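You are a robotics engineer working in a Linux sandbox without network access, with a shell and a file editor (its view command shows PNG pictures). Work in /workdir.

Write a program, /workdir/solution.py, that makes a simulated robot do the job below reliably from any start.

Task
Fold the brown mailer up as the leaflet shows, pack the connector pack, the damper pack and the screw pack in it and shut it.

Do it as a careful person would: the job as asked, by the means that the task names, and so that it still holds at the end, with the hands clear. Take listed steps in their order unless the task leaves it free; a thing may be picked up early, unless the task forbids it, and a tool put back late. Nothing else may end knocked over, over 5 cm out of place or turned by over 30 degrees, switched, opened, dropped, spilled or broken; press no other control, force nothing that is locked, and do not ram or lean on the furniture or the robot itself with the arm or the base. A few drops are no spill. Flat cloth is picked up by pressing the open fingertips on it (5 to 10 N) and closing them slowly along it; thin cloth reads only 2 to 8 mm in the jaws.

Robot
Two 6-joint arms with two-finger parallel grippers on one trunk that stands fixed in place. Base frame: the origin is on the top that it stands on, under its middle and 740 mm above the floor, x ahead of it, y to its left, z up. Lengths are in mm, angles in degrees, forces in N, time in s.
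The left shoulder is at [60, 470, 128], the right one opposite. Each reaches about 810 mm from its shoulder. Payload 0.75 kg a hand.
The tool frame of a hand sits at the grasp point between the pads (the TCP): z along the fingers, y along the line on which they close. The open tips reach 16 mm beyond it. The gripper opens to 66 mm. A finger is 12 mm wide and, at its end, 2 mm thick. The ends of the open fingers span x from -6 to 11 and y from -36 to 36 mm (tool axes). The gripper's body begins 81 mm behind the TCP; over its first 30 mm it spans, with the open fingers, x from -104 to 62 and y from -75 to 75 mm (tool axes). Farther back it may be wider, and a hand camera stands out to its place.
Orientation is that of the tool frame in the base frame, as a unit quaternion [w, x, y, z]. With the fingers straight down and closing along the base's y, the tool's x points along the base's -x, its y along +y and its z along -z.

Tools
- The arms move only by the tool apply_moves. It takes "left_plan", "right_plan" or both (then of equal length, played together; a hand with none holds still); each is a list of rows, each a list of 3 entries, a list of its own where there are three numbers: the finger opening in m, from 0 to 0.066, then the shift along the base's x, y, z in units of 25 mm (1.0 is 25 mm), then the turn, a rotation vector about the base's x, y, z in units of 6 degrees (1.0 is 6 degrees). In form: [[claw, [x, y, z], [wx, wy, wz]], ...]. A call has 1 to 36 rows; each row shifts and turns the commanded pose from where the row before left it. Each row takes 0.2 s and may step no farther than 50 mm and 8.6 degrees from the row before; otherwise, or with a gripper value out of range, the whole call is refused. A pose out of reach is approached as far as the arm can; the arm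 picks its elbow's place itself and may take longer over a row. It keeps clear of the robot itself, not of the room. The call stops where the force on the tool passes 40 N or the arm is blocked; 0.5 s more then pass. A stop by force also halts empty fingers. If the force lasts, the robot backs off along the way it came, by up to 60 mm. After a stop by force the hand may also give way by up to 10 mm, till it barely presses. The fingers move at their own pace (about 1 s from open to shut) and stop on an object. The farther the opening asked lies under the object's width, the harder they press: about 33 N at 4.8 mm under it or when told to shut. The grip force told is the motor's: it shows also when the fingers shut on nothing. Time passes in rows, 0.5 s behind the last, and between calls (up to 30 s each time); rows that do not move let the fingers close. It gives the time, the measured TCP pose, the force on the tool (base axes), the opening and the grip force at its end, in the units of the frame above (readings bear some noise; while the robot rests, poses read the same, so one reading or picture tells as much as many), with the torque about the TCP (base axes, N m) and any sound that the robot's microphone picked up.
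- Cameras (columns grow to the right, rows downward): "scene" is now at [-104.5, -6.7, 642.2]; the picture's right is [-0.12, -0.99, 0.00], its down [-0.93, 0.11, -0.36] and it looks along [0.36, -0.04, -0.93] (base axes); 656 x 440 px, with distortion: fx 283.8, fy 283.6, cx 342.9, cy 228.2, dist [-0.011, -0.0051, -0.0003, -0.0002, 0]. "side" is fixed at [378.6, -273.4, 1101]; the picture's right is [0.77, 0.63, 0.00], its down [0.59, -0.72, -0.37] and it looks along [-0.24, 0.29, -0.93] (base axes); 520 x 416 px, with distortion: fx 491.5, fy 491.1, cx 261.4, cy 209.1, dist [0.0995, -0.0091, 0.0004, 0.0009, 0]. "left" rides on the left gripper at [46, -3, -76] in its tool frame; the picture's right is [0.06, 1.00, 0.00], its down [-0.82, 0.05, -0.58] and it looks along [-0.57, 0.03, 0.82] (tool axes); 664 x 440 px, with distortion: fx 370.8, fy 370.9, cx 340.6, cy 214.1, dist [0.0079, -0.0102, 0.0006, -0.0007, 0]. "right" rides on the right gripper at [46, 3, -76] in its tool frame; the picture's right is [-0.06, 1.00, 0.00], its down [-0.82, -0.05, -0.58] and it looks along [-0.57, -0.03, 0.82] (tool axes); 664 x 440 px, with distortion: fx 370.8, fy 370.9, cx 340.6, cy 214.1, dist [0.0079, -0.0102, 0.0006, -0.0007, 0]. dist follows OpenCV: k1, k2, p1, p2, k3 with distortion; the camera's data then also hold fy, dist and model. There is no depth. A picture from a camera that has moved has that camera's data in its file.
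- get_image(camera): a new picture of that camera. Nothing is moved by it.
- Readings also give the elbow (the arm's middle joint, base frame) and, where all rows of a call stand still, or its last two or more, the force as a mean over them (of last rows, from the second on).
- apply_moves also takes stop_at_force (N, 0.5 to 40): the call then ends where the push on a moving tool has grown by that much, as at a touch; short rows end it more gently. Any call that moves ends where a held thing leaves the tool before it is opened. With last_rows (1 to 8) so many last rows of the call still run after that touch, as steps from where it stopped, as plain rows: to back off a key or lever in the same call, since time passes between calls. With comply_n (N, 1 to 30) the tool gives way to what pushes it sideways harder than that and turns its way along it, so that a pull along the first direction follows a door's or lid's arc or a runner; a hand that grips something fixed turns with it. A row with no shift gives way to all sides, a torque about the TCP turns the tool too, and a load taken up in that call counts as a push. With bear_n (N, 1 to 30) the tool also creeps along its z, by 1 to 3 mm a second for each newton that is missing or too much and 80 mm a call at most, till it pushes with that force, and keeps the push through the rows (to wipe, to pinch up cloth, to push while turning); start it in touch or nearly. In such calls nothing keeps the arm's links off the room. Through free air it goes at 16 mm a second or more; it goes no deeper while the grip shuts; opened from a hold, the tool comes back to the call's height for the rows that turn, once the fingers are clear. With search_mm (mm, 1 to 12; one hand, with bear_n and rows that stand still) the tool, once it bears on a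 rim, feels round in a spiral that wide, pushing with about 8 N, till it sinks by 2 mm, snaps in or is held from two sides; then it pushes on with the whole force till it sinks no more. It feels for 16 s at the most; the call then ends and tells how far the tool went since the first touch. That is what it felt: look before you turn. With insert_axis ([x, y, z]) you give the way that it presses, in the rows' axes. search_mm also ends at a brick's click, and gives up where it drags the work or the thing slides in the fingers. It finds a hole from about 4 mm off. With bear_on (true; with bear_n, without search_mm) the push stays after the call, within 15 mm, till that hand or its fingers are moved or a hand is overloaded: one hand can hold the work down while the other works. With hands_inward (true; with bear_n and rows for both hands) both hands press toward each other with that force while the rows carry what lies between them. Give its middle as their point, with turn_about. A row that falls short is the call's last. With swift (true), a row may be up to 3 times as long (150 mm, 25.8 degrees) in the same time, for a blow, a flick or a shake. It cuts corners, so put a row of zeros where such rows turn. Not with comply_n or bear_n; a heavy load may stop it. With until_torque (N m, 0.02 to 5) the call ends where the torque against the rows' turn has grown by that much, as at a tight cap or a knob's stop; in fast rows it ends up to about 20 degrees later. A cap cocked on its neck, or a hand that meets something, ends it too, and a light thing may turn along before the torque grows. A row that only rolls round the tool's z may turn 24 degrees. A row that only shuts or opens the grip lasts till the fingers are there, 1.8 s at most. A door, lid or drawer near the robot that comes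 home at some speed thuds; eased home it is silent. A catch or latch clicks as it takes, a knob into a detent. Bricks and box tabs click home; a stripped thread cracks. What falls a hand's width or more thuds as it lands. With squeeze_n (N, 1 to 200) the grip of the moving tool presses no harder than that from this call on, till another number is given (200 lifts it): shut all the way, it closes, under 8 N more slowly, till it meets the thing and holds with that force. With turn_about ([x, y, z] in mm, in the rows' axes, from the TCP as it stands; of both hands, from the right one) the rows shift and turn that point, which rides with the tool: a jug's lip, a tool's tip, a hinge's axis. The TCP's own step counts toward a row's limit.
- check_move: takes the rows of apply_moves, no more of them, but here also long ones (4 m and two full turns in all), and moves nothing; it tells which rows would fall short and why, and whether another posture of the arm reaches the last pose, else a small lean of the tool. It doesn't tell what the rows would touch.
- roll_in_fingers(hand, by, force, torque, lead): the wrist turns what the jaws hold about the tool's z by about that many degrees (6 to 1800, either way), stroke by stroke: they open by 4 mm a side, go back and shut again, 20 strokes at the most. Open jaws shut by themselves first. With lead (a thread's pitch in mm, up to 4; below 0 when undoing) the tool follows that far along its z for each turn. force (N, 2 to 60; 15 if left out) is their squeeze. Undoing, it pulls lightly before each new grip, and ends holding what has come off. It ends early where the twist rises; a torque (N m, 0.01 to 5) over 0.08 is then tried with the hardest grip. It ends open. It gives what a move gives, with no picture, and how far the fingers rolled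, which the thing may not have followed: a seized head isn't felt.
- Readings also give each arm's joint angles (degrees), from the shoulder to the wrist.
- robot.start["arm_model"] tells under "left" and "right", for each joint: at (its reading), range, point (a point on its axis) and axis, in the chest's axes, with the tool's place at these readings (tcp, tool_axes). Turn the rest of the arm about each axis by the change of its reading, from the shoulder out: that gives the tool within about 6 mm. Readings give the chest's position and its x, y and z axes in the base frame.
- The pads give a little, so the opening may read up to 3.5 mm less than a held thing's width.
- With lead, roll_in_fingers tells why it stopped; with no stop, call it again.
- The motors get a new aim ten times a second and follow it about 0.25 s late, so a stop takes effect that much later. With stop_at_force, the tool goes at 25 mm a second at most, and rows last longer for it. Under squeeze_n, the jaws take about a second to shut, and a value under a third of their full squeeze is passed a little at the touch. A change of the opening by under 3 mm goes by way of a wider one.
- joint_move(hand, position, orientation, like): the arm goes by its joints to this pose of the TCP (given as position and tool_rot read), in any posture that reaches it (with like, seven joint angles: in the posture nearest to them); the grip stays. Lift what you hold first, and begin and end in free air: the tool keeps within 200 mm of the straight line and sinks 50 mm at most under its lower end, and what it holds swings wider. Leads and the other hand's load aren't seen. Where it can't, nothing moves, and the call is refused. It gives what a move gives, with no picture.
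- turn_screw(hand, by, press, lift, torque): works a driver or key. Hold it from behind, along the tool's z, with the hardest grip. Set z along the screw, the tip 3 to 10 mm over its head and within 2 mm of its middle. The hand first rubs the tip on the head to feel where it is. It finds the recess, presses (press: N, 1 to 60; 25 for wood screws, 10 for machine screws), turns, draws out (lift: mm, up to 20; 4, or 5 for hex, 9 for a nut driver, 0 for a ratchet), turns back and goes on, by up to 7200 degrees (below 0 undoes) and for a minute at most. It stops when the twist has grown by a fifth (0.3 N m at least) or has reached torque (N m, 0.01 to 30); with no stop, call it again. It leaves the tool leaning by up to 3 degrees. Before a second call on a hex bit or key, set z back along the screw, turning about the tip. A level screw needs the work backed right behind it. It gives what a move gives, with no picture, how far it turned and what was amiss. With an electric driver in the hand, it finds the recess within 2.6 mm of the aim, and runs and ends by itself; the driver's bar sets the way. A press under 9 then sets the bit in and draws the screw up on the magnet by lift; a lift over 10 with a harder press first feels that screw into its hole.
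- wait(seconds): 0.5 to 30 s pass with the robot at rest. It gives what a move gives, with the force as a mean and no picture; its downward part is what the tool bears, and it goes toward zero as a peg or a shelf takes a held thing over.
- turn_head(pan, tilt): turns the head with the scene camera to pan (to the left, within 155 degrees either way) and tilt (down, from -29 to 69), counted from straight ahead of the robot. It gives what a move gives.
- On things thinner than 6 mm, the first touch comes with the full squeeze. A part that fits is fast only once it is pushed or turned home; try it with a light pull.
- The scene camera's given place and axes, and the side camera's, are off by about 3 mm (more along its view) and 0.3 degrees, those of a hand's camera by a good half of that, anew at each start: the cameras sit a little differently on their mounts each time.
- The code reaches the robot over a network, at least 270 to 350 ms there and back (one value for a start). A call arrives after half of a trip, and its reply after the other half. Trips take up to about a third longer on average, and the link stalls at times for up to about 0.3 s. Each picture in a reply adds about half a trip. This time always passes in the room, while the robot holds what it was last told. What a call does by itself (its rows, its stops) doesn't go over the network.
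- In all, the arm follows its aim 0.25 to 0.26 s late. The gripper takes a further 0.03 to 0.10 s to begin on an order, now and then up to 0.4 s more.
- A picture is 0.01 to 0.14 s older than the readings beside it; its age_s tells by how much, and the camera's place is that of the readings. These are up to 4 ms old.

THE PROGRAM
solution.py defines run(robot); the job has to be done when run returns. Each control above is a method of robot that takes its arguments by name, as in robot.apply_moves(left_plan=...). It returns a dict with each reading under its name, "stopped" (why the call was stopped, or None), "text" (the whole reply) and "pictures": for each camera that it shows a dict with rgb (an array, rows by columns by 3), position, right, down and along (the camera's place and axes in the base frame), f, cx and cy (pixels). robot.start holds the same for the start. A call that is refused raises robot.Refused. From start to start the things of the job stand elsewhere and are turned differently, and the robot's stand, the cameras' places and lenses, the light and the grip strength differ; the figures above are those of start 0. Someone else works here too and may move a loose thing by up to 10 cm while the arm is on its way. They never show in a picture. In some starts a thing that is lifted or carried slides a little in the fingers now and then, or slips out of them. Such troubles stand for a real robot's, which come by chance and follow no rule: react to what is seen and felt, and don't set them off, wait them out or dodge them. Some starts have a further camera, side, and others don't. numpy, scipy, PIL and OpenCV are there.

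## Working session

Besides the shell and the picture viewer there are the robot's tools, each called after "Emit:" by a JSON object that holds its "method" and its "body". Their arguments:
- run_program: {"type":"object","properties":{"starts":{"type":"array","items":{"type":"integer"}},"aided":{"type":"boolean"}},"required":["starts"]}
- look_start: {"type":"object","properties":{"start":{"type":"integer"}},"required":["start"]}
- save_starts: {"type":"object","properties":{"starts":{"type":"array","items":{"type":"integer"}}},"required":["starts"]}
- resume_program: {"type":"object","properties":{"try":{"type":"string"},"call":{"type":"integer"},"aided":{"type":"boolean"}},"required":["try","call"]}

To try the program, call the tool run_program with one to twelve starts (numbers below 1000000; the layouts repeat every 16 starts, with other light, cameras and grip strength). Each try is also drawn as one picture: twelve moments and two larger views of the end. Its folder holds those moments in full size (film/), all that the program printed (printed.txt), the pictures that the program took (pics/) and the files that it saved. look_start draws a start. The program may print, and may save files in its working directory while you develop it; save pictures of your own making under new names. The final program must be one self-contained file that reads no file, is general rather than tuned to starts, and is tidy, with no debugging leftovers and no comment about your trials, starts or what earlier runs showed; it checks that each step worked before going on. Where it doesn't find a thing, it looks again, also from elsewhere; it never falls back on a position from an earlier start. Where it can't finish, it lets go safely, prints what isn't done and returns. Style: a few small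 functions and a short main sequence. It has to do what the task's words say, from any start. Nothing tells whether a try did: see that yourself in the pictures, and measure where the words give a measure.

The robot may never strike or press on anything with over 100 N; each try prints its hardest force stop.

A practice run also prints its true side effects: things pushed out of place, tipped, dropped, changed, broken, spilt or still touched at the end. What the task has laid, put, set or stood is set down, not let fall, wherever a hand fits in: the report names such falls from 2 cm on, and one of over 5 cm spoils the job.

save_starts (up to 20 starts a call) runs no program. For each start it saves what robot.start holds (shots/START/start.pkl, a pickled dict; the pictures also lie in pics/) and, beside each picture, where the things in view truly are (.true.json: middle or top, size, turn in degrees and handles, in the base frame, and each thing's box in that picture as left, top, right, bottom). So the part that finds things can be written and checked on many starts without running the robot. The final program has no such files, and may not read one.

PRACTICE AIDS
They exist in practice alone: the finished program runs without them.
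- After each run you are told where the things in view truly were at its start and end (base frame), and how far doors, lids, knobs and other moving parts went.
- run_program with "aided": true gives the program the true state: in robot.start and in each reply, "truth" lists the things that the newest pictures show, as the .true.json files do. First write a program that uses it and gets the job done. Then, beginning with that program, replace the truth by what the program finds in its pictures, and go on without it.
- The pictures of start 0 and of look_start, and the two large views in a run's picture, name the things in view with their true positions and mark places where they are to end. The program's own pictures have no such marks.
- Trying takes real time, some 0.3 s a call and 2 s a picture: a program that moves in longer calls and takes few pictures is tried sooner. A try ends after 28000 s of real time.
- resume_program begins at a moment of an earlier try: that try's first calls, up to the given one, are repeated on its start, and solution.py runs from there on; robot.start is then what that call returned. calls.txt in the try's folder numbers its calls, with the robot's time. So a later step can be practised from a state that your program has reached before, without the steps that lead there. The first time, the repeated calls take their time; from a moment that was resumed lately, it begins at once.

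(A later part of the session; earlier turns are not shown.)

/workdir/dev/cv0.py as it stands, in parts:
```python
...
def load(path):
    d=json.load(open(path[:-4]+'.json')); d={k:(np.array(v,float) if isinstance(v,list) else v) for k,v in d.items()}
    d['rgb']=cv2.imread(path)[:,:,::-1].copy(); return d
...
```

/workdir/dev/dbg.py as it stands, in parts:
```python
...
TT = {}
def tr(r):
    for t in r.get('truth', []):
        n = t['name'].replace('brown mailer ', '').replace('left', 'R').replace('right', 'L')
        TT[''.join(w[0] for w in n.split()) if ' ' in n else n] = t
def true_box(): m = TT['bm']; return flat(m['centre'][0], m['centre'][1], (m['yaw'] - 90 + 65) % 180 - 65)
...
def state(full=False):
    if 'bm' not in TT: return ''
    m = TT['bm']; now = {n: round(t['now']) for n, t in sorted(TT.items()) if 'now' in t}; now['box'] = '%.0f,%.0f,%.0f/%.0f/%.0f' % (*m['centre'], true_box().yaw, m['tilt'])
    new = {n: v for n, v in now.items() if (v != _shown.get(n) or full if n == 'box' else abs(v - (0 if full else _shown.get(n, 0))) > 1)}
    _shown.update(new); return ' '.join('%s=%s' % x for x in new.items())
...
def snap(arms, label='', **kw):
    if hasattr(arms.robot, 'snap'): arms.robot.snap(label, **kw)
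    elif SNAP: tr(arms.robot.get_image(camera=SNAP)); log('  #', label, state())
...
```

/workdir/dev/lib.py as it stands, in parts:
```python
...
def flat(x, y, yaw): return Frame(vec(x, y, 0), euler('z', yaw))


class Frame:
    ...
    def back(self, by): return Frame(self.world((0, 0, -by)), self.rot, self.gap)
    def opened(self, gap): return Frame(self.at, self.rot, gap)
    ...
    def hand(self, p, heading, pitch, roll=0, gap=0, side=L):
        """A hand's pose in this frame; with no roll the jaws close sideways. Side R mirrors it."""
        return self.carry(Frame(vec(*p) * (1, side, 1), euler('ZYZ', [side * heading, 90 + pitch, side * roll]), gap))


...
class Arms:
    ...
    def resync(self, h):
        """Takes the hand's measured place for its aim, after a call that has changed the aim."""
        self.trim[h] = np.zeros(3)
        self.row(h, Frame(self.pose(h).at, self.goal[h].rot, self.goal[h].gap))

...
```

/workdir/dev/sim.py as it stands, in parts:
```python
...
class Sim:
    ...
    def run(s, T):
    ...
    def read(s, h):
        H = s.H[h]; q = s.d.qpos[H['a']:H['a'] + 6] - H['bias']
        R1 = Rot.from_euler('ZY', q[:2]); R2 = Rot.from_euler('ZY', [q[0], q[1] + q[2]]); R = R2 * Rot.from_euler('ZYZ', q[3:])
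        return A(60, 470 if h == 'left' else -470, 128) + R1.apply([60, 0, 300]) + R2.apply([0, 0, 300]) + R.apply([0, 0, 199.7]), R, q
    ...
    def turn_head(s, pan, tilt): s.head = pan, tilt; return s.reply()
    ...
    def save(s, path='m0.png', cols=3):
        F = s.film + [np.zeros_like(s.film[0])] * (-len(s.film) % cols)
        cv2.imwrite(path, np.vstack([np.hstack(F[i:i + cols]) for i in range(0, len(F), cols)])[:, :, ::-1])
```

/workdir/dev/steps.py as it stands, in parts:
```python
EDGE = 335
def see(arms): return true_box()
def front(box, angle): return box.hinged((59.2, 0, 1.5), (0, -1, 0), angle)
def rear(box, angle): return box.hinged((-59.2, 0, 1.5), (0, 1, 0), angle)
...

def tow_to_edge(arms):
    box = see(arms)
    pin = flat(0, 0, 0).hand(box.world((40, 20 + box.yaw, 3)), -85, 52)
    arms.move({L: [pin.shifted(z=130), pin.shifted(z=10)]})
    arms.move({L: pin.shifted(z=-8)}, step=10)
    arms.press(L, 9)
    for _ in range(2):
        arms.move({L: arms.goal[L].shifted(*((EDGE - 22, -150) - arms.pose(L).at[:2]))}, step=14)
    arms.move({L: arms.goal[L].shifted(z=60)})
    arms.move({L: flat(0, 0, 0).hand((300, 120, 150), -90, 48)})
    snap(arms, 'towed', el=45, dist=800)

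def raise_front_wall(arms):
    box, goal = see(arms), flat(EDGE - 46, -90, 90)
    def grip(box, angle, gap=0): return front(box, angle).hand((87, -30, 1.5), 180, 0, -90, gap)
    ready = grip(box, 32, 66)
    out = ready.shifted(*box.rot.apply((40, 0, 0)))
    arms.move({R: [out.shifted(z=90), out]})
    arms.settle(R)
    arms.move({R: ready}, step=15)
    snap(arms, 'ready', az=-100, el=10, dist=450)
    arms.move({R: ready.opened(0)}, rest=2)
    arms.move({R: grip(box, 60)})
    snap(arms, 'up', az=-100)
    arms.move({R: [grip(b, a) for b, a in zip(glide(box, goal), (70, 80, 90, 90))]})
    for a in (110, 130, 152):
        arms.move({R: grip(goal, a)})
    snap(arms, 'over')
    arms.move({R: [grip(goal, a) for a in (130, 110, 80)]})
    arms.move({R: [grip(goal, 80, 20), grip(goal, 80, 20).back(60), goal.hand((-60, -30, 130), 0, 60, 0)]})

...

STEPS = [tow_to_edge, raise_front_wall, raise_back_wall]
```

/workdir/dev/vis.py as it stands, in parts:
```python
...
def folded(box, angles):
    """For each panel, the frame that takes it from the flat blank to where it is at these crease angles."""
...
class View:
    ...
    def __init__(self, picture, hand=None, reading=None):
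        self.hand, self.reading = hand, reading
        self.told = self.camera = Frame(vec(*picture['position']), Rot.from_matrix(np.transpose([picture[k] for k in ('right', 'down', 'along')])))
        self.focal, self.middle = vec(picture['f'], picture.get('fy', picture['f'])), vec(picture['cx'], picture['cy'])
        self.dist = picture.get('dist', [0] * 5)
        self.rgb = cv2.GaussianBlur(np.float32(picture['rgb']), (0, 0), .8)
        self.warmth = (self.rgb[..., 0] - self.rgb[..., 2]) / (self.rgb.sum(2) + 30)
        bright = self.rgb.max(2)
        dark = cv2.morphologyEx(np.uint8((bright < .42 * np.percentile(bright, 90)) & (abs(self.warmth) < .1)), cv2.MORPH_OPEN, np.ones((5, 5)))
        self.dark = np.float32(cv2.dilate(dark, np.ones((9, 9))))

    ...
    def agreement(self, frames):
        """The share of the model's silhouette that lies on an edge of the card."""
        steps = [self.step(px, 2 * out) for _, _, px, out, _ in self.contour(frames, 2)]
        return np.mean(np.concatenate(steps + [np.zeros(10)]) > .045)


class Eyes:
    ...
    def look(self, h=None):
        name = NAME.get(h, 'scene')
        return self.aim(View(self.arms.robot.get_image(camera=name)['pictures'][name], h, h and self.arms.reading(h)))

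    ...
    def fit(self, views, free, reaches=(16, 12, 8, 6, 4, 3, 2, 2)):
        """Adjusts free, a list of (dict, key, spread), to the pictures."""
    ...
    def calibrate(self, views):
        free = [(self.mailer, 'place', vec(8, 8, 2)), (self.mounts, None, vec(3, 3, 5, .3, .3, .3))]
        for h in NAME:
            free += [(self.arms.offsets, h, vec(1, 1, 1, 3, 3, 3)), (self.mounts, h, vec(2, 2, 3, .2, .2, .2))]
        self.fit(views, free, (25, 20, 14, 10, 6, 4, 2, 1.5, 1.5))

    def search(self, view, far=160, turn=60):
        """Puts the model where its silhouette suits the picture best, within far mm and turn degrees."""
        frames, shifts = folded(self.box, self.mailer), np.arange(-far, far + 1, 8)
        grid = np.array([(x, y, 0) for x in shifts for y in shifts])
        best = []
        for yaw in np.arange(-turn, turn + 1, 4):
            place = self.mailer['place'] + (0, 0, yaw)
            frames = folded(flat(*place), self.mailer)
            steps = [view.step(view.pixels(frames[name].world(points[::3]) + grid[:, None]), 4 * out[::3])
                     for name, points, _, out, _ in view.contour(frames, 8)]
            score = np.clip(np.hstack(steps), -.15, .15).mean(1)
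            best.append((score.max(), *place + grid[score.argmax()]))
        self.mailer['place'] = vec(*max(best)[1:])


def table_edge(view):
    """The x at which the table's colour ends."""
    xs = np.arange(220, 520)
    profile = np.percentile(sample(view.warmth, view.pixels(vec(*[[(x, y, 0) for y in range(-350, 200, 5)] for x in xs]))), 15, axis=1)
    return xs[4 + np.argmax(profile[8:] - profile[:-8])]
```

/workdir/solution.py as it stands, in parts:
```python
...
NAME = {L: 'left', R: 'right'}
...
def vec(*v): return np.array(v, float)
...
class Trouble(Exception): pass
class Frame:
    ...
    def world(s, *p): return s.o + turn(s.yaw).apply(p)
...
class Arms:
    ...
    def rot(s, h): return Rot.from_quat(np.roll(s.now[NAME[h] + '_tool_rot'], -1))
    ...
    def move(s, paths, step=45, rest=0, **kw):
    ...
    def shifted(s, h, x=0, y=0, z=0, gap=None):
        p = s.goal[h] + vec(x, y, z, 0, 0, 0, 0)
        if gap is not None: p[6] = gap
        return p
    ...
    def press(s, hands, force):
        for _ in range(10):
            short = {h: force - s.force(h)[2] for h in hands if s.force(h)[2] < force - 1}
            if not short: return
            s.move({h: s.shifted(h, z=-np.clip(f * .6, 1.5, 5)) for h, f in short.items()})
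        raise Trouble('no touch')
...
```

View /workdir/m0.png

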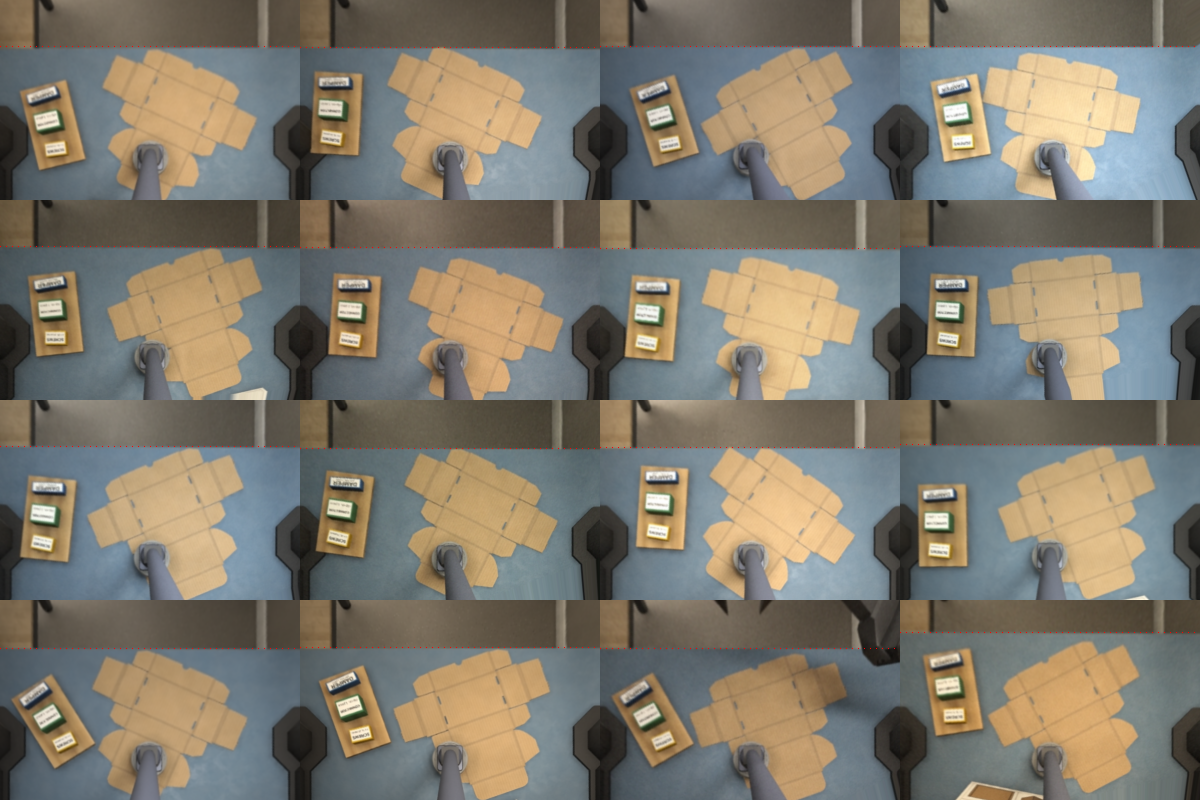

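```bash
cd /workdir; cat >> dev/dbg.py <<'E'
SHORT = {'fw': 'front', 'bw': 'back', 'lid': 'lid', 'tf': 'tuck'}
for _h, _c in ((L, 'L'), (R, 'R')): SHORT.update({_c + k: (v, _h) for k, v in dict(fe='front ear', be='back ear', ow='outer', wt='top', iw='inner', lw='wing').items()})
def true_angles(): return {SHORT[n]: t['now'] for n, t in TT.items() if n in SHORT}
class Counted:
    def __init__(s, robot, n): s._r, s.n, s.start, s.Refused = robot, n, robot.start, robot.Refused
    def __getattr__(s, k):
        if k.startswith('_') or k == 'snap': raise AttributeError(k)
        def call(**kw): s.n += 1; r = getattr(s._r, k)(**kw); tr(r); return r
        return call
def run_steps(robot, a, b, saved):
    import base64, traceback, copy
    if saved:
        A, E, n, T = pickle.loads(base64.b64decode(saved)); TT.update(T); arms = Arms.__new__(Arms); arms.__dict__ = unpack(A); arms.robot = Counted(robot, n); eyes = Eyes(arms); eyes.__dict__.update(unpack(E))
    else: arms = Arms(Counted(robot, 0)); eyes = Eyes(arms); tr(robot.start)
    try:
        for i in range(a, min(b + 1, len(STEPS))):
            log('==', i, getattr(STEPS[i], '__name__', ''), 'call', arms.robot.n, state(True)); STEPS[i](arms, eyes)
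            A = {k: v for k, v in arms.__dict__.items() if k != 'robot'}; A['now'] = {k: v for k, v in arms.now.items() if k not in ('pictures', 'truth')}
            pickle.dump((pack_up(A), pack_up({k: v for k, v in eyes.__dict__.items() if k not in ('arms', 'views')}), arms.robot.n, TT), open('st%d.pkl' % (i + 1), 'wb'))
    except Trouble as e: log('TROUBLE', e); snap(arms)
    except Exception: log(traceback.format_exc()[-900:])
    log('== end call', arms.robot.n, state(True))
def pack_up(o): return {k: pack_up(v) for k, v in o.items()} if isinstance(o, dict) else ('F', o.at, o.rot.as_quat(), o.gap) if isinstance(o, Frame) else o
def unpack(o): return {k: unpack(v) for k, v in o.items()} if isinstance(o, dict) else Frame(o[1], Rot.from_quat(o[2]), o[3]) if isinstance(o, tuple) and len(o) == 4 and isinstance(o[0], str) else o
_seen = []
def note_fit(eyes, views, creases, before):
    T = true_angles(); B = true_box() if 'bm' in TT else eyes.box; back = {v: k for k, v in SHORT.items()}
    log('  see %d' % len(_seen), eyes.mailer['place'], 'err', eyes.mailer['place'] - (*B.at[:2], B.yaw), *['%s %.0f(%.0f)' % (back[c], eyes.mailer[c], T.get(c, np.nan)) for c in creases], 'q', *['%.2f' % v.agreement(folded(eyes.box, eyes.mailer)) for v in views])
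    pickle.dump(dict(views=[(v.picture, v.hand, pack_up(v.reading)) for v in views], offsets=eyes.arms.offsets, mounts=eyes.mounts, before=before, after=dict(eyes.mailer), creases=creases, true=dict(T, place=vec(*B.at[:2], B.yaw)), hands={h: pack_up(eyes.arms.pose(h)) for h in NAME}, TT=TT), open('see%02d.pkl' % len(_seen), 'wb')); _seen.append(0)
E
cat > dev/real.py <<'E'
"""real.py first last [run folder with st<first>.pkl] [K=V ...]"""
import sys, base64, pickle, glob
a, b = int(sys.argv[1]), int(sys.argv[2]); rest = sys.argv[3:]; saved = ''
if a:
    d = glob.glob('/workdir/runs/%s*' % rest.pop(0))[0]; raw = open('%s/st%d.pkl' % (d, a), 'rb').read(); saved = base64.b64encode(raw).decode(); print('resume', d.split('/')[-1], 'call', pickle.loads(raw)[2])
src = ''.join(open('/workdir/dev/%s.py' % n).read() for n in ('lib', 'dbg', 'vis', 'steps'))
open('/workdir/solution.py', 'w').write(src + '\n' + '\n'.join(rest) + '\ndef run(robot): run_steps(robot, %d, %d, %r)\n' % (a, b, saved))
E
cat > dev/loc.py <<'E'
"""loc.py first last [key=value...]: run steps locally; the state before each step is cached"""
import sys, os, pickle, copy, traceback; os.chdir('/workdir/dev'); sys.path.insert(0, '.')
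from sim import Sim
exec(''.join(open(n + '.py').read() for n in ('lib', 'dbg', 'vis', 'steps')))
log = print
class Eyes(Eyes):
    edge = 335
    def locate(s, *a, **k): B = true_box(); s.mailer = dict(true_angles(), place=vec(*B.at[:2], B.yaw)); return B
a, b = int(sys.argv[1]), int(sys.argv[2]); kw = eval('dict(%s)' % ','.join(sys.argv[3:])); cols = kw.pop('cols', 3)
if a <= 1 or kw: sim = Sim(**kw); arms = Arms(sim)
else: arms = pickle.load(open('/tmp/st%d.pkl' % a, 'rb')); sim = arms.robot; sim.film = []
tr(arms.now); eyes = Eyes(arms); eyes.locate()
try:
    for i in range(max(a, 1), min(b + 1, len(STEPS))):
        print('==', i, getattr(STEPS[i], '__name__', ''), state(True)); STEPS[i](arms, eyes); pickle.dump(arms, open('/tmp/st%d.pkl' % (i + 1), 'wb'))
except Trouble as e: print('TROUBLE', e); sim.snap('trouble'); sim.snap('trouble', az=-100, el=50)
print('== end', state(True))
if sim.film: sim.save('/workdir/m0.png', cols)
E
python3 - <<'E'
s=open('dev/vis.py').read()
s=s.replace("        self.hand, self.reading = hand, reading\n","        self.hand, self.reading = hand, reading\n        self.picture = picture  # DBG\n")
s=s.replace("frames, shifts = folded(self.box, self.mailer), np.arange(-far, far + 1, 8)","shifts = np.arange(-far, far + 1, 8)")
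s=s.replace('''

def table_edge''','''
    def locate(self, *creases, hands=()):
        """Measures where the mailer is and how far these creases are bent."""
        views = [self.look(h) for h in (None, *hands)]
        before = dict(self.mailer)  # DBG
        self.mailer.update(true_angles())  # DBG
        free = [(self.mailer, 'place', vec(10, 10, 3))] + [(self.mailer, c, 15) for c in creases]
        self.fit(views, free)
        if views[0].agreement(folded(self.box, self.mailer)) < .7:
            self.search(views[0])
            self.fit(views, free)
        note_fit(self, views, creases, before)  # DBG
        return self.box


def table_edge''')
open('dev/vis.py','w').write(s)
s=open('dev/steps.py').read()
s=s.replace("EDGE = 335\ndef see(arms): return true_box()\n","\n\nTABLE = flat(0, 0, 0)\n").replace("see(arms)","eyes.locate()").replace("(arms):","(arms, eyes):").replace("EDGE","eyes.edge")
a=s.index('def tow_to_edge'); b=s.index('def raise_front_wall')
s=s[:a]+'''def aside(h): return TABLE.hand((300, 260, 170), -75, 65, -30, side=h)

def survey(arms, eyes):
    arms.robot.turn_head(pan=0, tilt=63)
    arms.move({h: aside(h).opened(66) for h in NAME})
    scene = eyes.look()
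    eyes.search(scene)
    eyes.fit([scene], [(eyes.mailer, 'place', vec(10, 10, 3))])
    views, over = [scene], flat(*eyes.box.at[:2], 0)
    for pose in (((40, 120, 160), -90, 25, -130), ((-30, 100, 110), -90, 55, -90), ((-30, 90, 130), -90, 90, -90),
                 ((0, 150, 120), -90, 90, 0), ((120, 100, 100), -135, 70, 0)):
        arms.move({h: over.hand(*pose, 66, h) for h in NAME}, rest=1)
        views += [eyes.look(h) for h in NAME]
    eyes.calibrate(views)
    eyes.edge = table_edge(scene)
    note_fit(eyes, views, (), {}); log(eyes.edge, arms.offsets)  # DBG

def tow_to_edge(arms, eyes):
    for _ in range(4):
        box = eyes.box
        way = (eyes.edge + 4, -190) - box.world((59, -30, 0))[:2]
        if abs(way[0]) < 12 and abs(way[1]) < 45:
            return
        pin = TABLE.hand(box.world((20, 20 + box.yaw, 3)), -85, 52)
        arms.move({L: [pin.shifted(z=70), pin.shifted(z=15), pin.shifted(z=-3), pin.shifted(z=-9)], R: aside(R)})
        arms.press(L, 9)
        start = arms.pose(L).at[:2]
        for _ in range(2):
            arms.move({L: arms.goal[L].shifted(*(start + way - arms.pose(L).at[:2]), -2)}, step=14)
        here = Frame(arms.pose(L).at, pin.rot)
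        arms.move({L: [here.shifted(z=-10), here.shifted(z=15), here.shifted(z=50), aside(L)]})
        eyes.mailer['place'] += (*way, 0)
        eyes.locate()
    raise Trouble('tow')

'''+s[b:].replace("STEPS = [","STEPS = [survey, ")
open('dev/steps.py','w').write(s)
E
python3 dev/loc.py 1 2 | cut -c1-150; python3 dev/real.py 0 2
```

```text
== 1 tow_to_edge box=165,-93,1/-15/0
5 l(23 5 7) e(4 -3 13) r1 F(-2 5 10) g0 r(174 -124 169) e(2 -1 -1) r0 F(3 -1 0) g0 | box=166,-96,1/-15/0
   !! force on left [-19.7  14.   33.1]
7 l(30 4 7) e(-57 -13 15) r2 F(3 -2 0) g0 | box=222,-137,1/-17/0
TROUBLE a move was cut short
== end box=222,-137,1/-17/0
```

```bash
cd /workdir; python3 - <<'E'
s=open('dev/steps.py').read()
a=s.index('        pin = TABLE'); b=s.index("        eyes.mailer['place'] +=")
s=s[:a]+'''        pin = TABLE.hand(box.world((25, 10 + box.yaw, 3)), 110, 80, 90)
        arms.move({R: [pin.shifted(z=70), pin.shifted(z=10)], L: aside(L)})
        arms.move({R: pin.shifted(z=3)}, rest=4, bear_n=4)
        start = arms.pose(R).at[:2]
        for _ in range(2):
            arms.move({R: arms.goal[R].shifted(*(start + way - arms.pose(R).at[:2]))}, step=14, bear_n=4)
        arms.move({R: arms.goal[R].shifted(z=50)})
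        arms.resync(R)
        arms.move({R: aside(R)})
'''+s[b:]
s=s.replace("110, 80, 90)","70, 80, 0)")
open('dev/steps.py','w').write(s)
E
python3 dev/loc.py 1 2 | cut -c1-150; python3 dev/real.py 0 2 "FRESH='scene'" SNAP=None
```

```text
== 1 tow_to_edge box=165,-93,1/-15/0
4 r(27 -3 17) e(2 2 4) r1 F(2 0 2) g0 l(40 378 173) e(1 2 3) r1 F(0 2 2) g0 | 
5 r(26 -2 4) e(1 3 -2) r0 F(2 -3 9) g0 | 
8 r(75 -10 4) e(-9 6 -2) r1 F(-6 -1 5) g0 | box=236,-120,1/-15/0
9 r(78 -11 4) e(-9 6 -2) r1 F(-6 1 5) g0 | box=243,-124,1/-15/0
11 r(83 -16 46) e(-2 1 -10) r1 F(-1 2 -2) g0 | box=244,-124,1/-15/0
13 r(93 -114 174) e(4 2 4) r1 F(-1 5 1) g0 | 
15 r(30 -4 22) e(5 1 9) r1 F(2 -1 1) g0 l(-45 385 170) e(0 0 0) r0 F(0 0 -1) g0 | 
17 r(29 -2 6) e(4 3 0) r0 F(0 -1 2) g0 | 
18 r(35 -3 4) e(-18 13 -2) r2 F(-9 -1 13) g0 | box=266,-128,1/-15/0
20 r(36 -4 4) e(-14 15 -2) r2 F(-7 3 10) g0 | box=288,-141,1/-15/0
21 r(49 -15 42) e(0 2 -14) r1 F(-1 0 -2) g0 | box=289,-143,1/-15/0
23 r(44 -108 174) e(4 2 4) r1 F(0 4 1) g0 | 
== 2 raise_front_wall box=289,-143,1/-15/0
   !! joints {-1: array([ 22.6,  48.6,  53.1,  38.3, 123.4, 135.7])}
29 r(126 -29 26) e(4 1 10) r0 F(0 0 1) g66 | 
30 r(123 -30 16) e(1 0 -1) r0 F(1 0 1) g66 | 
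31 r(83 -33 9) e(1 -3 -7) r1 F(5 1 -1) g66 | 
34 r(90 -32 19) e(-5 -1 2) r2 F(0 2 11) g2 | fw=30 box=278,-139,1/-15/0
36 r(78 -31 30) e(-7 1 5) r2 F(3 -4 11) g2 | fw=57 box=278,-138,1/-15/0
40 r(59 -31 33) e(-8 -13 4) r2 F(-5 -2 7) g2 | fw=90 box=299,-97,1/88/0
41 r(49 -30 31) e(-3 -11 3) r2 F(-1 -1 11) g2 | fw=110 box=299,-92,1/89/0
43 r(39 -31 25) e(1 -8 2) r2 F(3 -4 8) g2 | Lfe=-17 Rfe=-17 fw=130 box=295,-86,1/89/0
   !! force on right [ -6.6 -13.9  39.5] | HIT right rail/back wall 32.2
44 r(34 -31 20) e(3 -2 5) r3 F(-3 1 4) g2 | Lfe=-34 Rfe=-34 fw=148 box=290,-86,3/91/1
TROUBLE a move was cut short
== end Lfe=-34 Rfe=-34 fw=148 box=290,-86,3/91/1
```

```bash
cd /workdir; sed -i 's/for a in (110, 130, 152):/for a in (105, 120, 135, 142, 148):/; s/hand((87, -30, 1.5)/hand((92, -30, 1.5)/' dev/steps.py; python3 dev/real.py 0 2 "FRESH='scene'" SNAP=None
```

```text
(no output)
```

Emit:
{"method": "run_program", "body": {"starts": [6,4], "aided": true}}

```text
start 6: the program ran to its end; ended at 94 s after 76 calls; force stops 0; side effects: none; picture: runs/015_start6/film.png
truly, at the start (base frame, mm): brown mailer middle [165.0, -93.0, 2.0], turned 75.0 degrees; connector pack middle [130.0, 284.0, 28.0], turned 84.0 degrees; brown mailer inside top [161.0, -92.0, 3.0], turned 75.0 degrees; damper pack middle [209.0, 277.0, 23.0], turned 89.0 degrees; screw pack middle [52.0, 291.0, 22.0], turned 79.0 degrees; parts board middle [127.0, 284.0, 6.0], turned 85.0 degrees; brown mailer left front ear middle [219.0, -234.0, 2.0], turned to -0.0 degrees (shut 90.0, open 0.0); brown mailer left inner wall middle [112.0, -285.0, 2.0], turned to 0.0 degrees (shut 90.0, open 0.0); brown mailer left wall top middle [121.0, -252.0, 2.0], turned to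 0.0 degrees (shut 90.0, open 0.0); brown mailer left outer wall middle [130.0, -219.0, 2.0], turned to -0.0 degrees (shut 90.0, open 0.0); brown mailer right inner wall middle [218.0, 99.0, 2.0], turned to 0.0 degrees (shut 90.0, open 0.0); brown mailer front wall middle [252.0, -117.0, 2.0], turned to 0.0 degrees (shut 90.0, open 0.0); brown mailer right wall top middle [209.0, 66.0, 2.0], turned to 0.0 degrees (shut 90.0, open 0.0)
truly, at the end (base frame, mm): brown mailer middle [263.0, -122.0, 2.0], turned 75.0 degrees; connector pack middle [130.0, 284.0, 28.0], turned 84.0 degrees; brown mailer inside top [259.0, -121.0, 3.0], turned 75.0 degrees; damper pack middle [209.0, 277.0, 23.0], turned 89.0 degrees; screw pack middle [52.0, 291.0, 22.0], turned 79.0 degrees; brown mailer left front ear middle [318.0, -262.0, 2.0], turned to 0.1 degrees (shut 90.0, open 0.0); brown mailer left outer wall middle [229.0, -247.0, 2.0], turned to 0.0 degrees (shut 90.0, open 0.0); brown mailer left wall top middle [220.0, -281.0, 2.0], turned to 0.0 degrees (shut 90.0, open 0.0); brown mailer left inner wall middle [212.0, -314.0, 2.0], turned to 0.0 degrees (shut 90.0, open 0.0); brown mailer front wall middle [350.0, -145.0, 2.0], turned to 0.0 degrees (shut 90.0, open 0.0); parts board middle [127.0, 284.0, 6.0], turned 85.0 degrees; brown mailer left back ear middle [146.0, -216.0, 2.0], turned to 0.1 degrees (shut 90.0, open 0.0); brown mailer right inner wall middle [314.0, 71.0, 2.0], turned to 0.0 degrees (shut 90.0, open 0.0); brown mailer back wall middle [175.0, -98.0, 2.0], turned to -0.0 degrees (shut 90.0, open 0.0); brown mailer right wall top middle [305.0, 37.0, 2.0], turned to 0.0 degrees (shut 90.0, open 0.0); brown mailer right front ear middle [380.0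, -28.0, 2.0], turned to 0.1 degrees (shut 90.0, open 0.0)
truly, parts that move: brown mailer left front ear turns from 90 (shut) to 0 (open) degrees: -0 at the start, -0 to 0.1 on the way, 0.1 at the end; brown mailer left inner wall turns from 90 (shut) to 0 (open) degrees: 0 at the start, 0 to 0 on the way, 0 at the end; brown mailer left wall top turns from 90 (shut) to 0 (open) degrees: 0 at the start, 0 to 0 on the way, 0 at the end; brown mailer left outer wall turns from 90 (shut) to 0 (open) degrees: -0 at the start, -0 to -0 on the way, 0 at the end; brown mailer right inner wall turns from 90 (shut) to 0 (open) degrees: 0 at the start, 0 to 0 on the way, 0 at the end; brown mailer front wall turns from 90 (shut) to 0 (open) degrees: 0 at the start, 0 to 0 on the way, 0 at the end; brown mailer right wall top turns from 90 (shut) to 0 (open) degrees: 0 at the start, 0 to 0 on the way, 0 at the end; brown mailer right outer wall turns from 90 (shut) to 0 (open) degrees: -0 at the start, -0 to -0 on the way, -0 at the end

start 4: the program ran to its end; ended at 85 s after 76 calls; force stops 0; side effects: none; picture: runs/015_start4/film.png
truly, at the start (base frame, mm): brown mailer middle [181.0, -98.0, 2.0], turned 110.0 degrees; connector pack middle [136.0, 288.0, 28.0], turned 95.0 degrees; brown mailer inside top [178.0, -99.0, 3.0], turned 110.0 degrees; damper pack middle [215.0, 297.0, 23.0], turned 100.0 degrees; screw pack middle [58.0, 279.0, 22.0], turned 90.0 degrees; brown mailer left inner wall middle [249.0, -285.0, 2.0], turned to 0.0 degrees (shut 90.0, open 0.0); brown mailer left wall top middle [238.0, -253.0, 2.0], turned to 0.0 degrees (shut 90.0, open 0.0); brown mailer left front ear middle [307.0, -181.0, 2.0],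 turned to -0.0 degrees (shut 90.0, open 0.0); brown mailer left outer wall middle [226.0, -220.0, 2.0], turned to -0.0 degrees (shut 90.0, open 0.0); brown mailer left back ear middle [139.0, -242.0, 2.0], turned to 0.0 degrees (shut 90.0, open 0.0); parts board middle [133.0, 288.0, 6.0], turned 96.0 degrees
truly, at the end (base frame, mm): brown mailer middle [252.0, -155.0, 2.0], turned 103.0 degrees; connector pack middle [136.0, 288.0, 28.0], turned 95.0 degrees; brown mailer inside top [248.0, -156.0, 3.0], turned 103.0 degrees; damper pack middle [215.0, 297.0, 23.0], turned 100.0 degrees; screw pack middle [58.0, 279.0, 22.0], turned 90.0 degrees; brown mailer left outer wall middle [281.0, -281.0, 2.0], turned to 0.0 degrees (shut 90.0, open 0.0); brown mailer left wall top middle [289.0, -315.0, 2.0], turned to 0.0 degrees (shut 90.0, open 0.0); brown mailer left front ear middle [366.0, -253.0, 2.0], turned to 0.0 degrees (shut 90.0, open 0.0); brown mailer left inner wall middle [297.0, -349.0, 2.0], turned to 0.0 degrees (shut 90.0, open 0.0); brown mailer left back ear middle [193.0, -293.0, 2.0], turned to 0.0 degrees (shut 90.0, open 0.0); brown mailer front wall middle [340.0, -134.0, 2.0], turned to 0.2 degrees (shut 90.0, open 0.0); parts board middle [133.0, 288.0, 6.0], turned 96.0 degrees; brown mailer back wall middle [164.0, -175.0, 2.0], turned to -0.0 degrees (shut 90.0, open 0.0); brown mailer left lid wing middle [102.0, -303.0, 2.0], turned to 0.2 degrees (shut 90.0, open 0.0); brown mailer right inner wall middle [208.0, 39.0, 2.0], turned to 0.0 degrees (shut 90.0, open 0.0); brown mailer lid middle [77.0, -195.0, 2.0], turned to 0.0 degrees (shut 90.0, open 0.0)
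truly, parts that move: brown mailer left inner wall turns from 90 (shut) to 0 (open) degrees: 0 at the start, 0 to 0 on the way, 0 at the end; brown mailer left wall top turns from 90 (shut) to 0 (open) degrees: 0 at the start, 0 to 0 on the way, 0 at the end; brown mailer left front ear turns from 90 (shut) to 0 (open) degrees: -0 at the start, -0 to -0 on the way, 0 at the end; brown mailer left outer wall turns from 90 (shut) to 0 (open) degrees: -0 at the start, -0 to -0 on the way, 0 at the end; brown mailer left back ear turns from 90 (shut) to 0 (open) degrees: 0 at the start, 0 to 0 on the way, 0 at the end; brown mailer front wall turns from 90 (shut) to 0 (open) degrees: 0 at the start, 0 to 0.2 on the way, 0.2 at the end; brown mailer right front ear turns from 90 (shut) to 0 (open) degrees: -0 at the start, -0 to -0 on the way, 0 at the end; brown mailer back wall turns from 90 (shut) to 0 (open) degrees: -0 at the start, -0 to -0 on the way, -0 at the end
```

```bash
cd /workdir; cat runs/015*/log.txt | cut -c1-200
```

```text
== 0 survey call 0 box=181,-98,2/20/0
4 l(235 298 169) e(1 2 -1) r1 F(2 -2 1) g66 r(56 -194 170) e(0 -1 0) r1 F(2 0 0) g66 | 
10 l(76 99 157) e(-1 5 -3) r1 F(0 2 0) g66 r(-3 -132 162) e(1 -1 2) r1 F(2 0 1) g66 | 
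14 l(4 106 106) e(0 6 -4) r1 F(0 3 0) g66 r(-64 -90 110) e(0 -2 0) r1 F(2 1 0) g66 | 
18 l(2 94 128) e(0 4 -2) r1 F(-1 5 -1) g66 r(-60 -81 132) e(0 -3 2) r1 F(-1 -2 -1) g66 | 
23 l(49 139 111) e(-1 2 -9) r1 F(0 -4 0) g66 r(-52 -147 121) e(1 -1 1) r0 F(2 1 0) g66 | 
26 l(145 53 97) e(-1 4 -3) r1 F(-1 4 -1) g66 r(72 -143 100) e(-5 -4 0) r1 F(-1 -1 0) g66 | 
  see 0 [180.3 -97.1  20. ] err [-0.7  0.9  0. ] q 0.88 0.83 0.84 0.59 0.76 0.82 0.88 0.80 0.83 0.86 0.74
337 {1: array([-0.1,  0.3, -0.8, -0.4,  0.7, -3.8]), -1: array([ 0.6,  0.2, -0.6, -0.2,  0.4,  0.9])}
== 1 tow_to_edge call 24 box=181,-98,2/20/0
34 r(26 30 16) e(1 -1 3) r1 F(0 1 2) g0 l(234 294 170) e(0 -2 0) r1 F(2 -1 0) g0 | 
36 r(25 31 3) e(2 1 -3) r1 F(-2 -1 8) g0 | box=182,-97,2/20/0
39 r(44 -8 4) e(-3 9 -2) r1 F(0 4 7) g0 | box=239,-141,2/15/0
41 r(45 -10 4) e(-4 9 -2) r1 F(2 5 4) g0 | box=244,-145,2/14/0
42 r(46 -21 42) e(-2 -3 -14) r1 F(0 1 -1) g0 | box=245,-146,2/14/0
45 r(32 -121 180) e(6 3 10) r0 F(3 0 1) g0 | 
  see 1 [ 243.3 -144.6   14. ] err [-1.7  1.4  0. ] q 0.96
48 r(27 29 27) e(4 3 14) r1 F(0 1 1) g0 l(150 380 169) e(-1 -1 -1) r1 F(1 -1 0) g0 | 
50 r(27 29 10) e(4 3 4) r0 F(0 0 1) g0 | 
52 r(46 3 4) e(-1 15 -2) r1 F(-2 3 8) g0 | box=246,-146,2/14/0
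54 r(47 1 5) e(-1 15 -1) r1 F(2 4 4) g0 | box=253,-152,2/13/0
55 r(47 -10 41) e(0 3 -15) r1 F(-1 0 -2) g0 | box=253,-154,2/13/0
58 r(29 -109 179) e(7 5 9) r0 F(2 1 1) g0 | 
  see 2 [ 251.5 -152.5   13. ] err [-1.5  1.5  0. ] q 0.96
61 r(28 27 26) e(5 2 13) r1 F(0 0 2) g0 l(138 393 169) e(-1 0 -1) r1 F(0 1 0) g0 | 
63 r(30 28 11) e(6 3 5) r1 F(1 0 0) g0 | 
65 r(48 4 5) e(5 5 -1) r1 F(0 0 1) g0 | 
67 r(49 3 5) e(4 7 -1) r1 F(-1 0 3) g0 | 
68 r(46 -1 42) e(2 3 -14) r1 F(1 -1 -3) g0 | 
71 r(29 -111 178) e(7 3 8) r0 F(2 1 0) g0 | 
  see 3 [ 251.2 -152.9   13. ] err [-1.8  1.1 -0. ] q 0.96
74 r(29 25 26) e(6 1 13) r1 F(1 0 1) g0 l(138 393 169) e(-1 0 -1) r1 F(0 0 1) g0 | 
76 r(30 27 10) e(6 2 4) r1 F(0 1 1) g0 | 
78 r(50 3 5) e(6 5 -1) r1 F(0 1 1) g0 | 
80 r(49 3 4) e(5 7 -2) r1 F(1 2 8) g0 | 
82 r(47 -2 41) e(2 2 -15) r1 F(0 1 -2) g0 | box=252,-155,2/13/0
84 r(29 -107 179) e(6 6 9) r0 F(2 1 1) g0 | 
  see 4 [ 250.9 -153.4   13. ] err [-1.1  1.6 -0. ] q 0.96
TROUBLE tow
== end call 76 box=252,-155,2/13/0
== 0 survey call 0 box=165,-93,2/-15/0
4 l(39 378 173) e(0 2 3) r0 F(0 0 2) g66 r(176 -126 170) e(2 0 0) r0 F(1 2 1) g66 | 
10 l(0 131 157) e(-2 4 -3) r1 F(-2 2 -1) g66 r(65 -106 162) e(2 -1 2) r1 F(2 1 0) g66 | 
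15 l(-62 95 106) e(-1 6 -4) r1 F(0 2 0) g66 r(-8 -105 112) e(1 -1 2) r1 F(0 3 0) g66 | 
18 l(-58 83 127) e(0 3 -3) r1 F(-1 4 0) g66 r(-10 -98 131) e(2 -4 1) r1 F(1 -2 -1) g66 | 
23 l(-46 145 111) e(-1 0 -9) r1 F(3 -4 1) g66 r(33 -144 122) e(1 1 2) r0 F(1 3 -1) g66 | 
28 l(81 132 96) e(-3 4 -4) r2 F(-3 2 0) g66 r(134 -70 100) e(-2 -5 0) r1 F(-1 -2 -1) g66 | 
  see 0 [166.1 -94.6 -15.5] err [ 1.1 -1.6 -0.5] q 0.92 0.84 0.84 0.75 0.67 0.82 0.80 0.87 0.83 0.89 0.80
340 {1: array([ 0.4,  0. , -0.2, -1.4,  0.2, -0.7]), -1: array([-0.3, -0.5,  0.6,  0.7, -0.8, -1.7])}
== 1 tow_to_edge call 24 box=165,-93,2/-15/0
36 r(28 -8 19) e(1 -1 6) r1 F(0 0 1) g0 l(40 375 168) e(1 -1 -2) r0 F(3 -2 1) g0 | 
39 r(28 -7 4) e(1 0 -2) r1 F(0 -2 7) g0 | 
42 r(84 -19 4) e(-5 -1 -2) r0 F(-2 -3 3) g0 | box=236,-117,2/-15/0
44 r(85 -18 4) e(-6 0 -2) r1 F(-4 -3 6) g0 | box=241,-117,2/-15/0
46 r(88 -22 41) e(-3 -5 -15) r1 F(0 1 -2) g0 | box=241,-118,2/-15/0
48 r(99 -115 179) e(5 7 9) r0 F(2 1 0) g0 | 
  see 1 [ 241.7 -118.8  -14.8] err [ 0.7 -0.8  0.2] q 0.88
53 r(30 -1 28) e(4 4 15) r0 F(1 1 2) g0 l(-42 380 168) e(-1 0 -2) r0 F(1 0 0) g0 | 
55 r(31 0 12) e(5 6 6) r0 F(1 1 2) g0 | 
58 r(65 -11 4) e(-4 9 -2) r1 F(-2 -1 4) g0 | box=256,-120,2/-15/0
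59 r(67 -12 4) e(-4 10 -2) r1 F(-4 -3 7) g0 | box=262,-123,2/-15/0
61 r(72 -19 39) e(1 3 -17) r2 F(0 -1 -2) g0 | 
64 r(77 -117 180) e(5 6 10) r0 F(1 2 1) g0 | 
  see 2 [ 262.6 -124.   -15. ] err [ 0.6 -1.   0. ] q 0.88
68 r(29 -2 28) e(3 4 15) r0 F(0 1 1) g0 l(-64 380 168) e(-2 0 -2) r0 F(1 0 0) g0 | 
70 r(30 -1 12) e(4 5 6) r0 F(0 0 1) g0 | 
72 r(64 -16 4) e(2 2 -2) r0 F(-1 -2 1) g0 | 
74 r(65 -15 4) e(0 3 -2) r0 F(-3 -5 5) g0 | box=263,-122,2/-15/0
76 r(64 -15 42) e(0 2 -14) r1 F(0 1 -2) g0 | 
78 r(76 -118 179) e(5 6 9) r0 F(2 2 0) g0 | 
  see 3 [ 263.7 -122.8  -14.9] err [ 0.7 -0.8  0.1] q 0.88
83 r(30 -2 27) e(4 4 14) r1 F(1 1 0) g0 l(-65 379 168) e(-2 0 -2) r0 F(1 0 -1) g0 | 
85 r(30 -1 12) e(4 5 6) r0 F(0 0 1) g0 | 
87 r(65 -15 5) e(3 4 -1) r0 F(0 0 1) g0 | 
89 r(65 -15 4) e(2 4 -2) r0 F(0 -2 4) g0 | 
91 r(64 -18 40) e(1 2 -16) r1 F(0 0 -2) g0 | 
93 r(76 -117 180) e(5 7 10) r0 F(1 2 1) g0 | 
  see 4 [ 263.7 -122.7  -14.9] err [ 0.7 -0.7  0.1] q 0.87
TROUBLE tow
== end call 76 box=263,-122,2/-15/0
```

```bash
cd /workdir; python3 - <<'E'
s=open('dev/steps.py').read()
a=s.index('        arms.move({R: [pin.shifted(z=70)'); b=s.index("        eyes.mailer['place'] +=")
s=s[:a]+'''        arms.move({R: [pin.shifted(z=70), pin.shifted(z=10), pin.shifted(z=-6)], L: aside(L)})
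        stroke = way * (1.05 + 14 / np.linalg.norm(way))
        parts = int(np.linalg.norm(stroke) / 45) + 1
        for _ in range(parts):
            arms.press(R, FF)
            arms.move({R: arms.goal[R].shifted(*stroke / parts)}, step=SS)
        here = Frame(arms.pose(R).at, pin.rot)
        arms.move({R: [here, here.shifted(z=30), aside(R)]})
'''+s[b:]
open('dev/steps.py','w').write(s+"FF=7; SS=6\n")
E
for v in "FF=7; SS=6" "FF=7; SS=3" "FF=11; SS=6"; do sed -i "\$s/.*/$v/" dev/steps.py; python3 dev/loc.py 1 1 | cut -c1-100 | tail -n +3; done
```

```text
6 r(29 -4 4) e(-19 8 7) r2 F(-9 1 11) g0 | box=180,-96,1/-15/0
8 r(34 -4 4) e(-17 9 7) r2 F(-7 1 10) g0 | box=214,-109,1/-15/0
11 r(37 -5 4) e(-18 10 7) r2 F(-7 2 10) g0 | box=247,-121,1/-15/0
13 r(40 -5 4) e(-16 10 7) r2 F(-7 0 10) g0 | box=282,-136,1/-15/0
15 r(51 -113 169) e(1 2 -1) r0 F(0 5 1) g0 | 
== end box=282,-136,1/-15/0
7 r(31 -3 4) e(-19 8 7) r2 F(-9 0 11) g0 | box=179,-96,1/-15/0
11 r(35 -3 4) e(-17 9 7) r2 F(-8 0 10) g0 | box=212,-109,1/-15/0
15 r(40 -5 4) e(-17 10 7) r2 F(-8 1 10) g0 | box=244,-121,1/-15/0
18 r(45 -6 4) e(-15 10 7) r2 F(-7 1 10) g0 | box=277,-135,1/-14/0
21 r(55 -113 169) e(1 2 -1) r0 F(0 5 1) g0 | box=278,-135,1/-15/0
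== end box=278,-135,1/-15/0
6 r(29 -4 4) e(-19 8 7) r2 F(-9 1 11) g0 | box=180,-96,1/-15/0
8 r(34 -4 4) e(-17 9 7) r2 F(-7 1 10) g0 | box=214,-109,1/-15/0
11 r(37 -5 4) e(-18 10 7) r2 F(-7 2 10) g0 | box=247,-121,1/-15/0
13 r(40 -5 4) e(-16 10 7) r2 F(-7 0 10) g0 | box=282,-136,1/-15/0
15 r(51 -113 169) e(1 2 -1) r0 F(0 5 1) g0 | 
== end box=282,-136,1/-15/0
```

```bash
cd /workdir; sed -i '$d' dev/steps.py; sed -i 's/press(R, FF)/press(R, 8)/; s/step=SS/step=8/' dev/steps.py; python3 dev/real.py 1 2 015_start6; sed -n 22,26p runs/015_start6/calls.txt | cut -c1-100
```

```text
resume 015_start6 call 24
22 28.0 s get_image
23 28.5 s get_image
24 29.0 s get_image
25 36.4 s apply_moves
26 36.7 s get_image
```

Emit:
{"method": "resume_program", "body": {"try": "015_start6", "call": 24, "aided": true}}

```text
start 6: the program ran to its end; ended at 96 s after 31 calls; force stops 0; side effects: none; picture: runs/016_start6/film.png
truly, at the start (base frame, mm): brown mailer middle [165.0, -93.0, 2.0], turned 75.0 degrees; connector pack middle [130.0, 284.0, 28.0], turned 84.0 degrees; brown mailer inside top [161.0, -92.0, 3.0], turned 75.0 degrees; damper pack middle [209.0, 277.0, 23.0], turned 89.0 degrees; screw pack middle [52.0, 291.0, 22.0], turned 79.0 degrees; parts board middle [127.0, 284.0, 6.0], turned 85.0 degrees; brown mailer left front ear middle [219.0, -234.0, 2.0], turned to -0.0 degrees (shut 90.0, open 0.0); brown mailer left inner wall middle [112.0, -285.0, 2.0], turned to 0.0 degrees (shut 90.0, open 0.0); brown mailer left wall top middle [121.0, -252.0, 2.0], turned to 0.0 degrees (shut 90.0, open 0.0); brown mailer left outer wall middle [130.0, -219.0, 2.0], turned to -0.0 degrees (shut 90.0, open 0.0); brown mailer right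 inner wall middle [218.0, 99.0, 2.0], turned to 0.0 degrees (shut 90.0, open 0.0); brown mailer front wall middle [252.0, -117.0, 2.0], turned to 0.0 degrees (shut 90.0, open 0.0); brown mailer right wall top middle [209.0, 66.0, 2.0], turned to 0.0 degrees (shut 90.0, open 0.0)
truly, at the end (base frame, mm): brown mailer middle [290.0, -89.0, 2.0], turned -180.0 degrees; connector pack middle [130.0, 284.0, 28.0], turned 84.0 degrees; brown mailer inside top [290.0, -93.0, 3.0], turned -180.0 degrees; damper pack middle [209.0, 277.0, 23.0], turned 89.0 degrees; screw pack middle [52.0, 291.0, 22.0], turned 79.0 degrees; brown mailer back wall middle [291.0, -179.0, 2.0], turned to -0.0 degrees (shut 90.0, open 0.0); brown mailer left back ear middle [412.0, -177.0, 2.0], turned to 0.7 degrees (shut 90.0, open 0.0); brown mailer front wall middle [290.0, -23.0, 32.0], turned to 77.8 degrees (shut 90.0, open 0.0); brown mailer left outer wall middle [420.0, -88.0, 1.0], turned to -1.1 degrees (shut 90.0, open 0.0); brown mailer lid middle [292.0, -268.0, 2.0], turned to 0.0 degrees (shut 90.0, open 0.0); brown mailer left front ear middle [411.0, -22.0, 31.0], turned to -1.0 degrees (shut 90.0, open 0.0); brown mailer left lid wing middle [402.0, -268.0, 2.0], turned to 0.5 degrees (shut 90.0, open 0.0); brown mailer left wall top middle [455.0, -87.0, 0.0], turned to -0.0 degrees (shut 90.0, open 0.0); brown mailer right back ear middle [170.0, -179.0, 2.0], turned to 0.3 degrees (shut 90.0, open 0.0); brown mailer left inner wall middle [489.0, -87.0, 0.0], turned to -0.0 degrees (shut 90.0, open 0.0); brown mailer right outer wall middle [160.0, -90.0, 2.0], turned to 0.1 degrees (shut 90.0, open 0.0)
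truly, parts that move: brown mailer left front ear turns from 90 (shut) to 0 (open) degrees: -0 at the start, -7.4 to -0 on the way, -1 at the end; brown mailer left inner wall turns from 90 (shut) to 0 (open) degrees: 0 at the start, 0 to 0 on the way, -0 at the end; brown mailer left wall top turns from 90 (shut) to 0 (open) degrees: 0 at the start, 0 to 0 on the way, -0 at the end; brown mailer left outer wall turns from 90 (shut) to 0 (open) degrees: -0 at the start, -1.2 to 0.5 on the way, -1.1 at the end; brown mailer right inner wall turns from 90 (shut) to 0 (open) degrees: 0 at the start, 0 to 0 on the way, 0 at the end; brown mailer front wall turns from 90 (shut) to 0 (open) degrees: 0 at the start, 0 to 140.6 on the way, 77.8 at the end; brown mailer right wall top turns from 90 (shut) to 0 (open) degrees: 0 at the start, 0 to 0 on the way, 0 at the end; brown mailer right outer wall turns from 90 (shut) to 0 (open) degrees: -0 at the start, -0.2 to 0.1 on the way, 0.1 at the end
```

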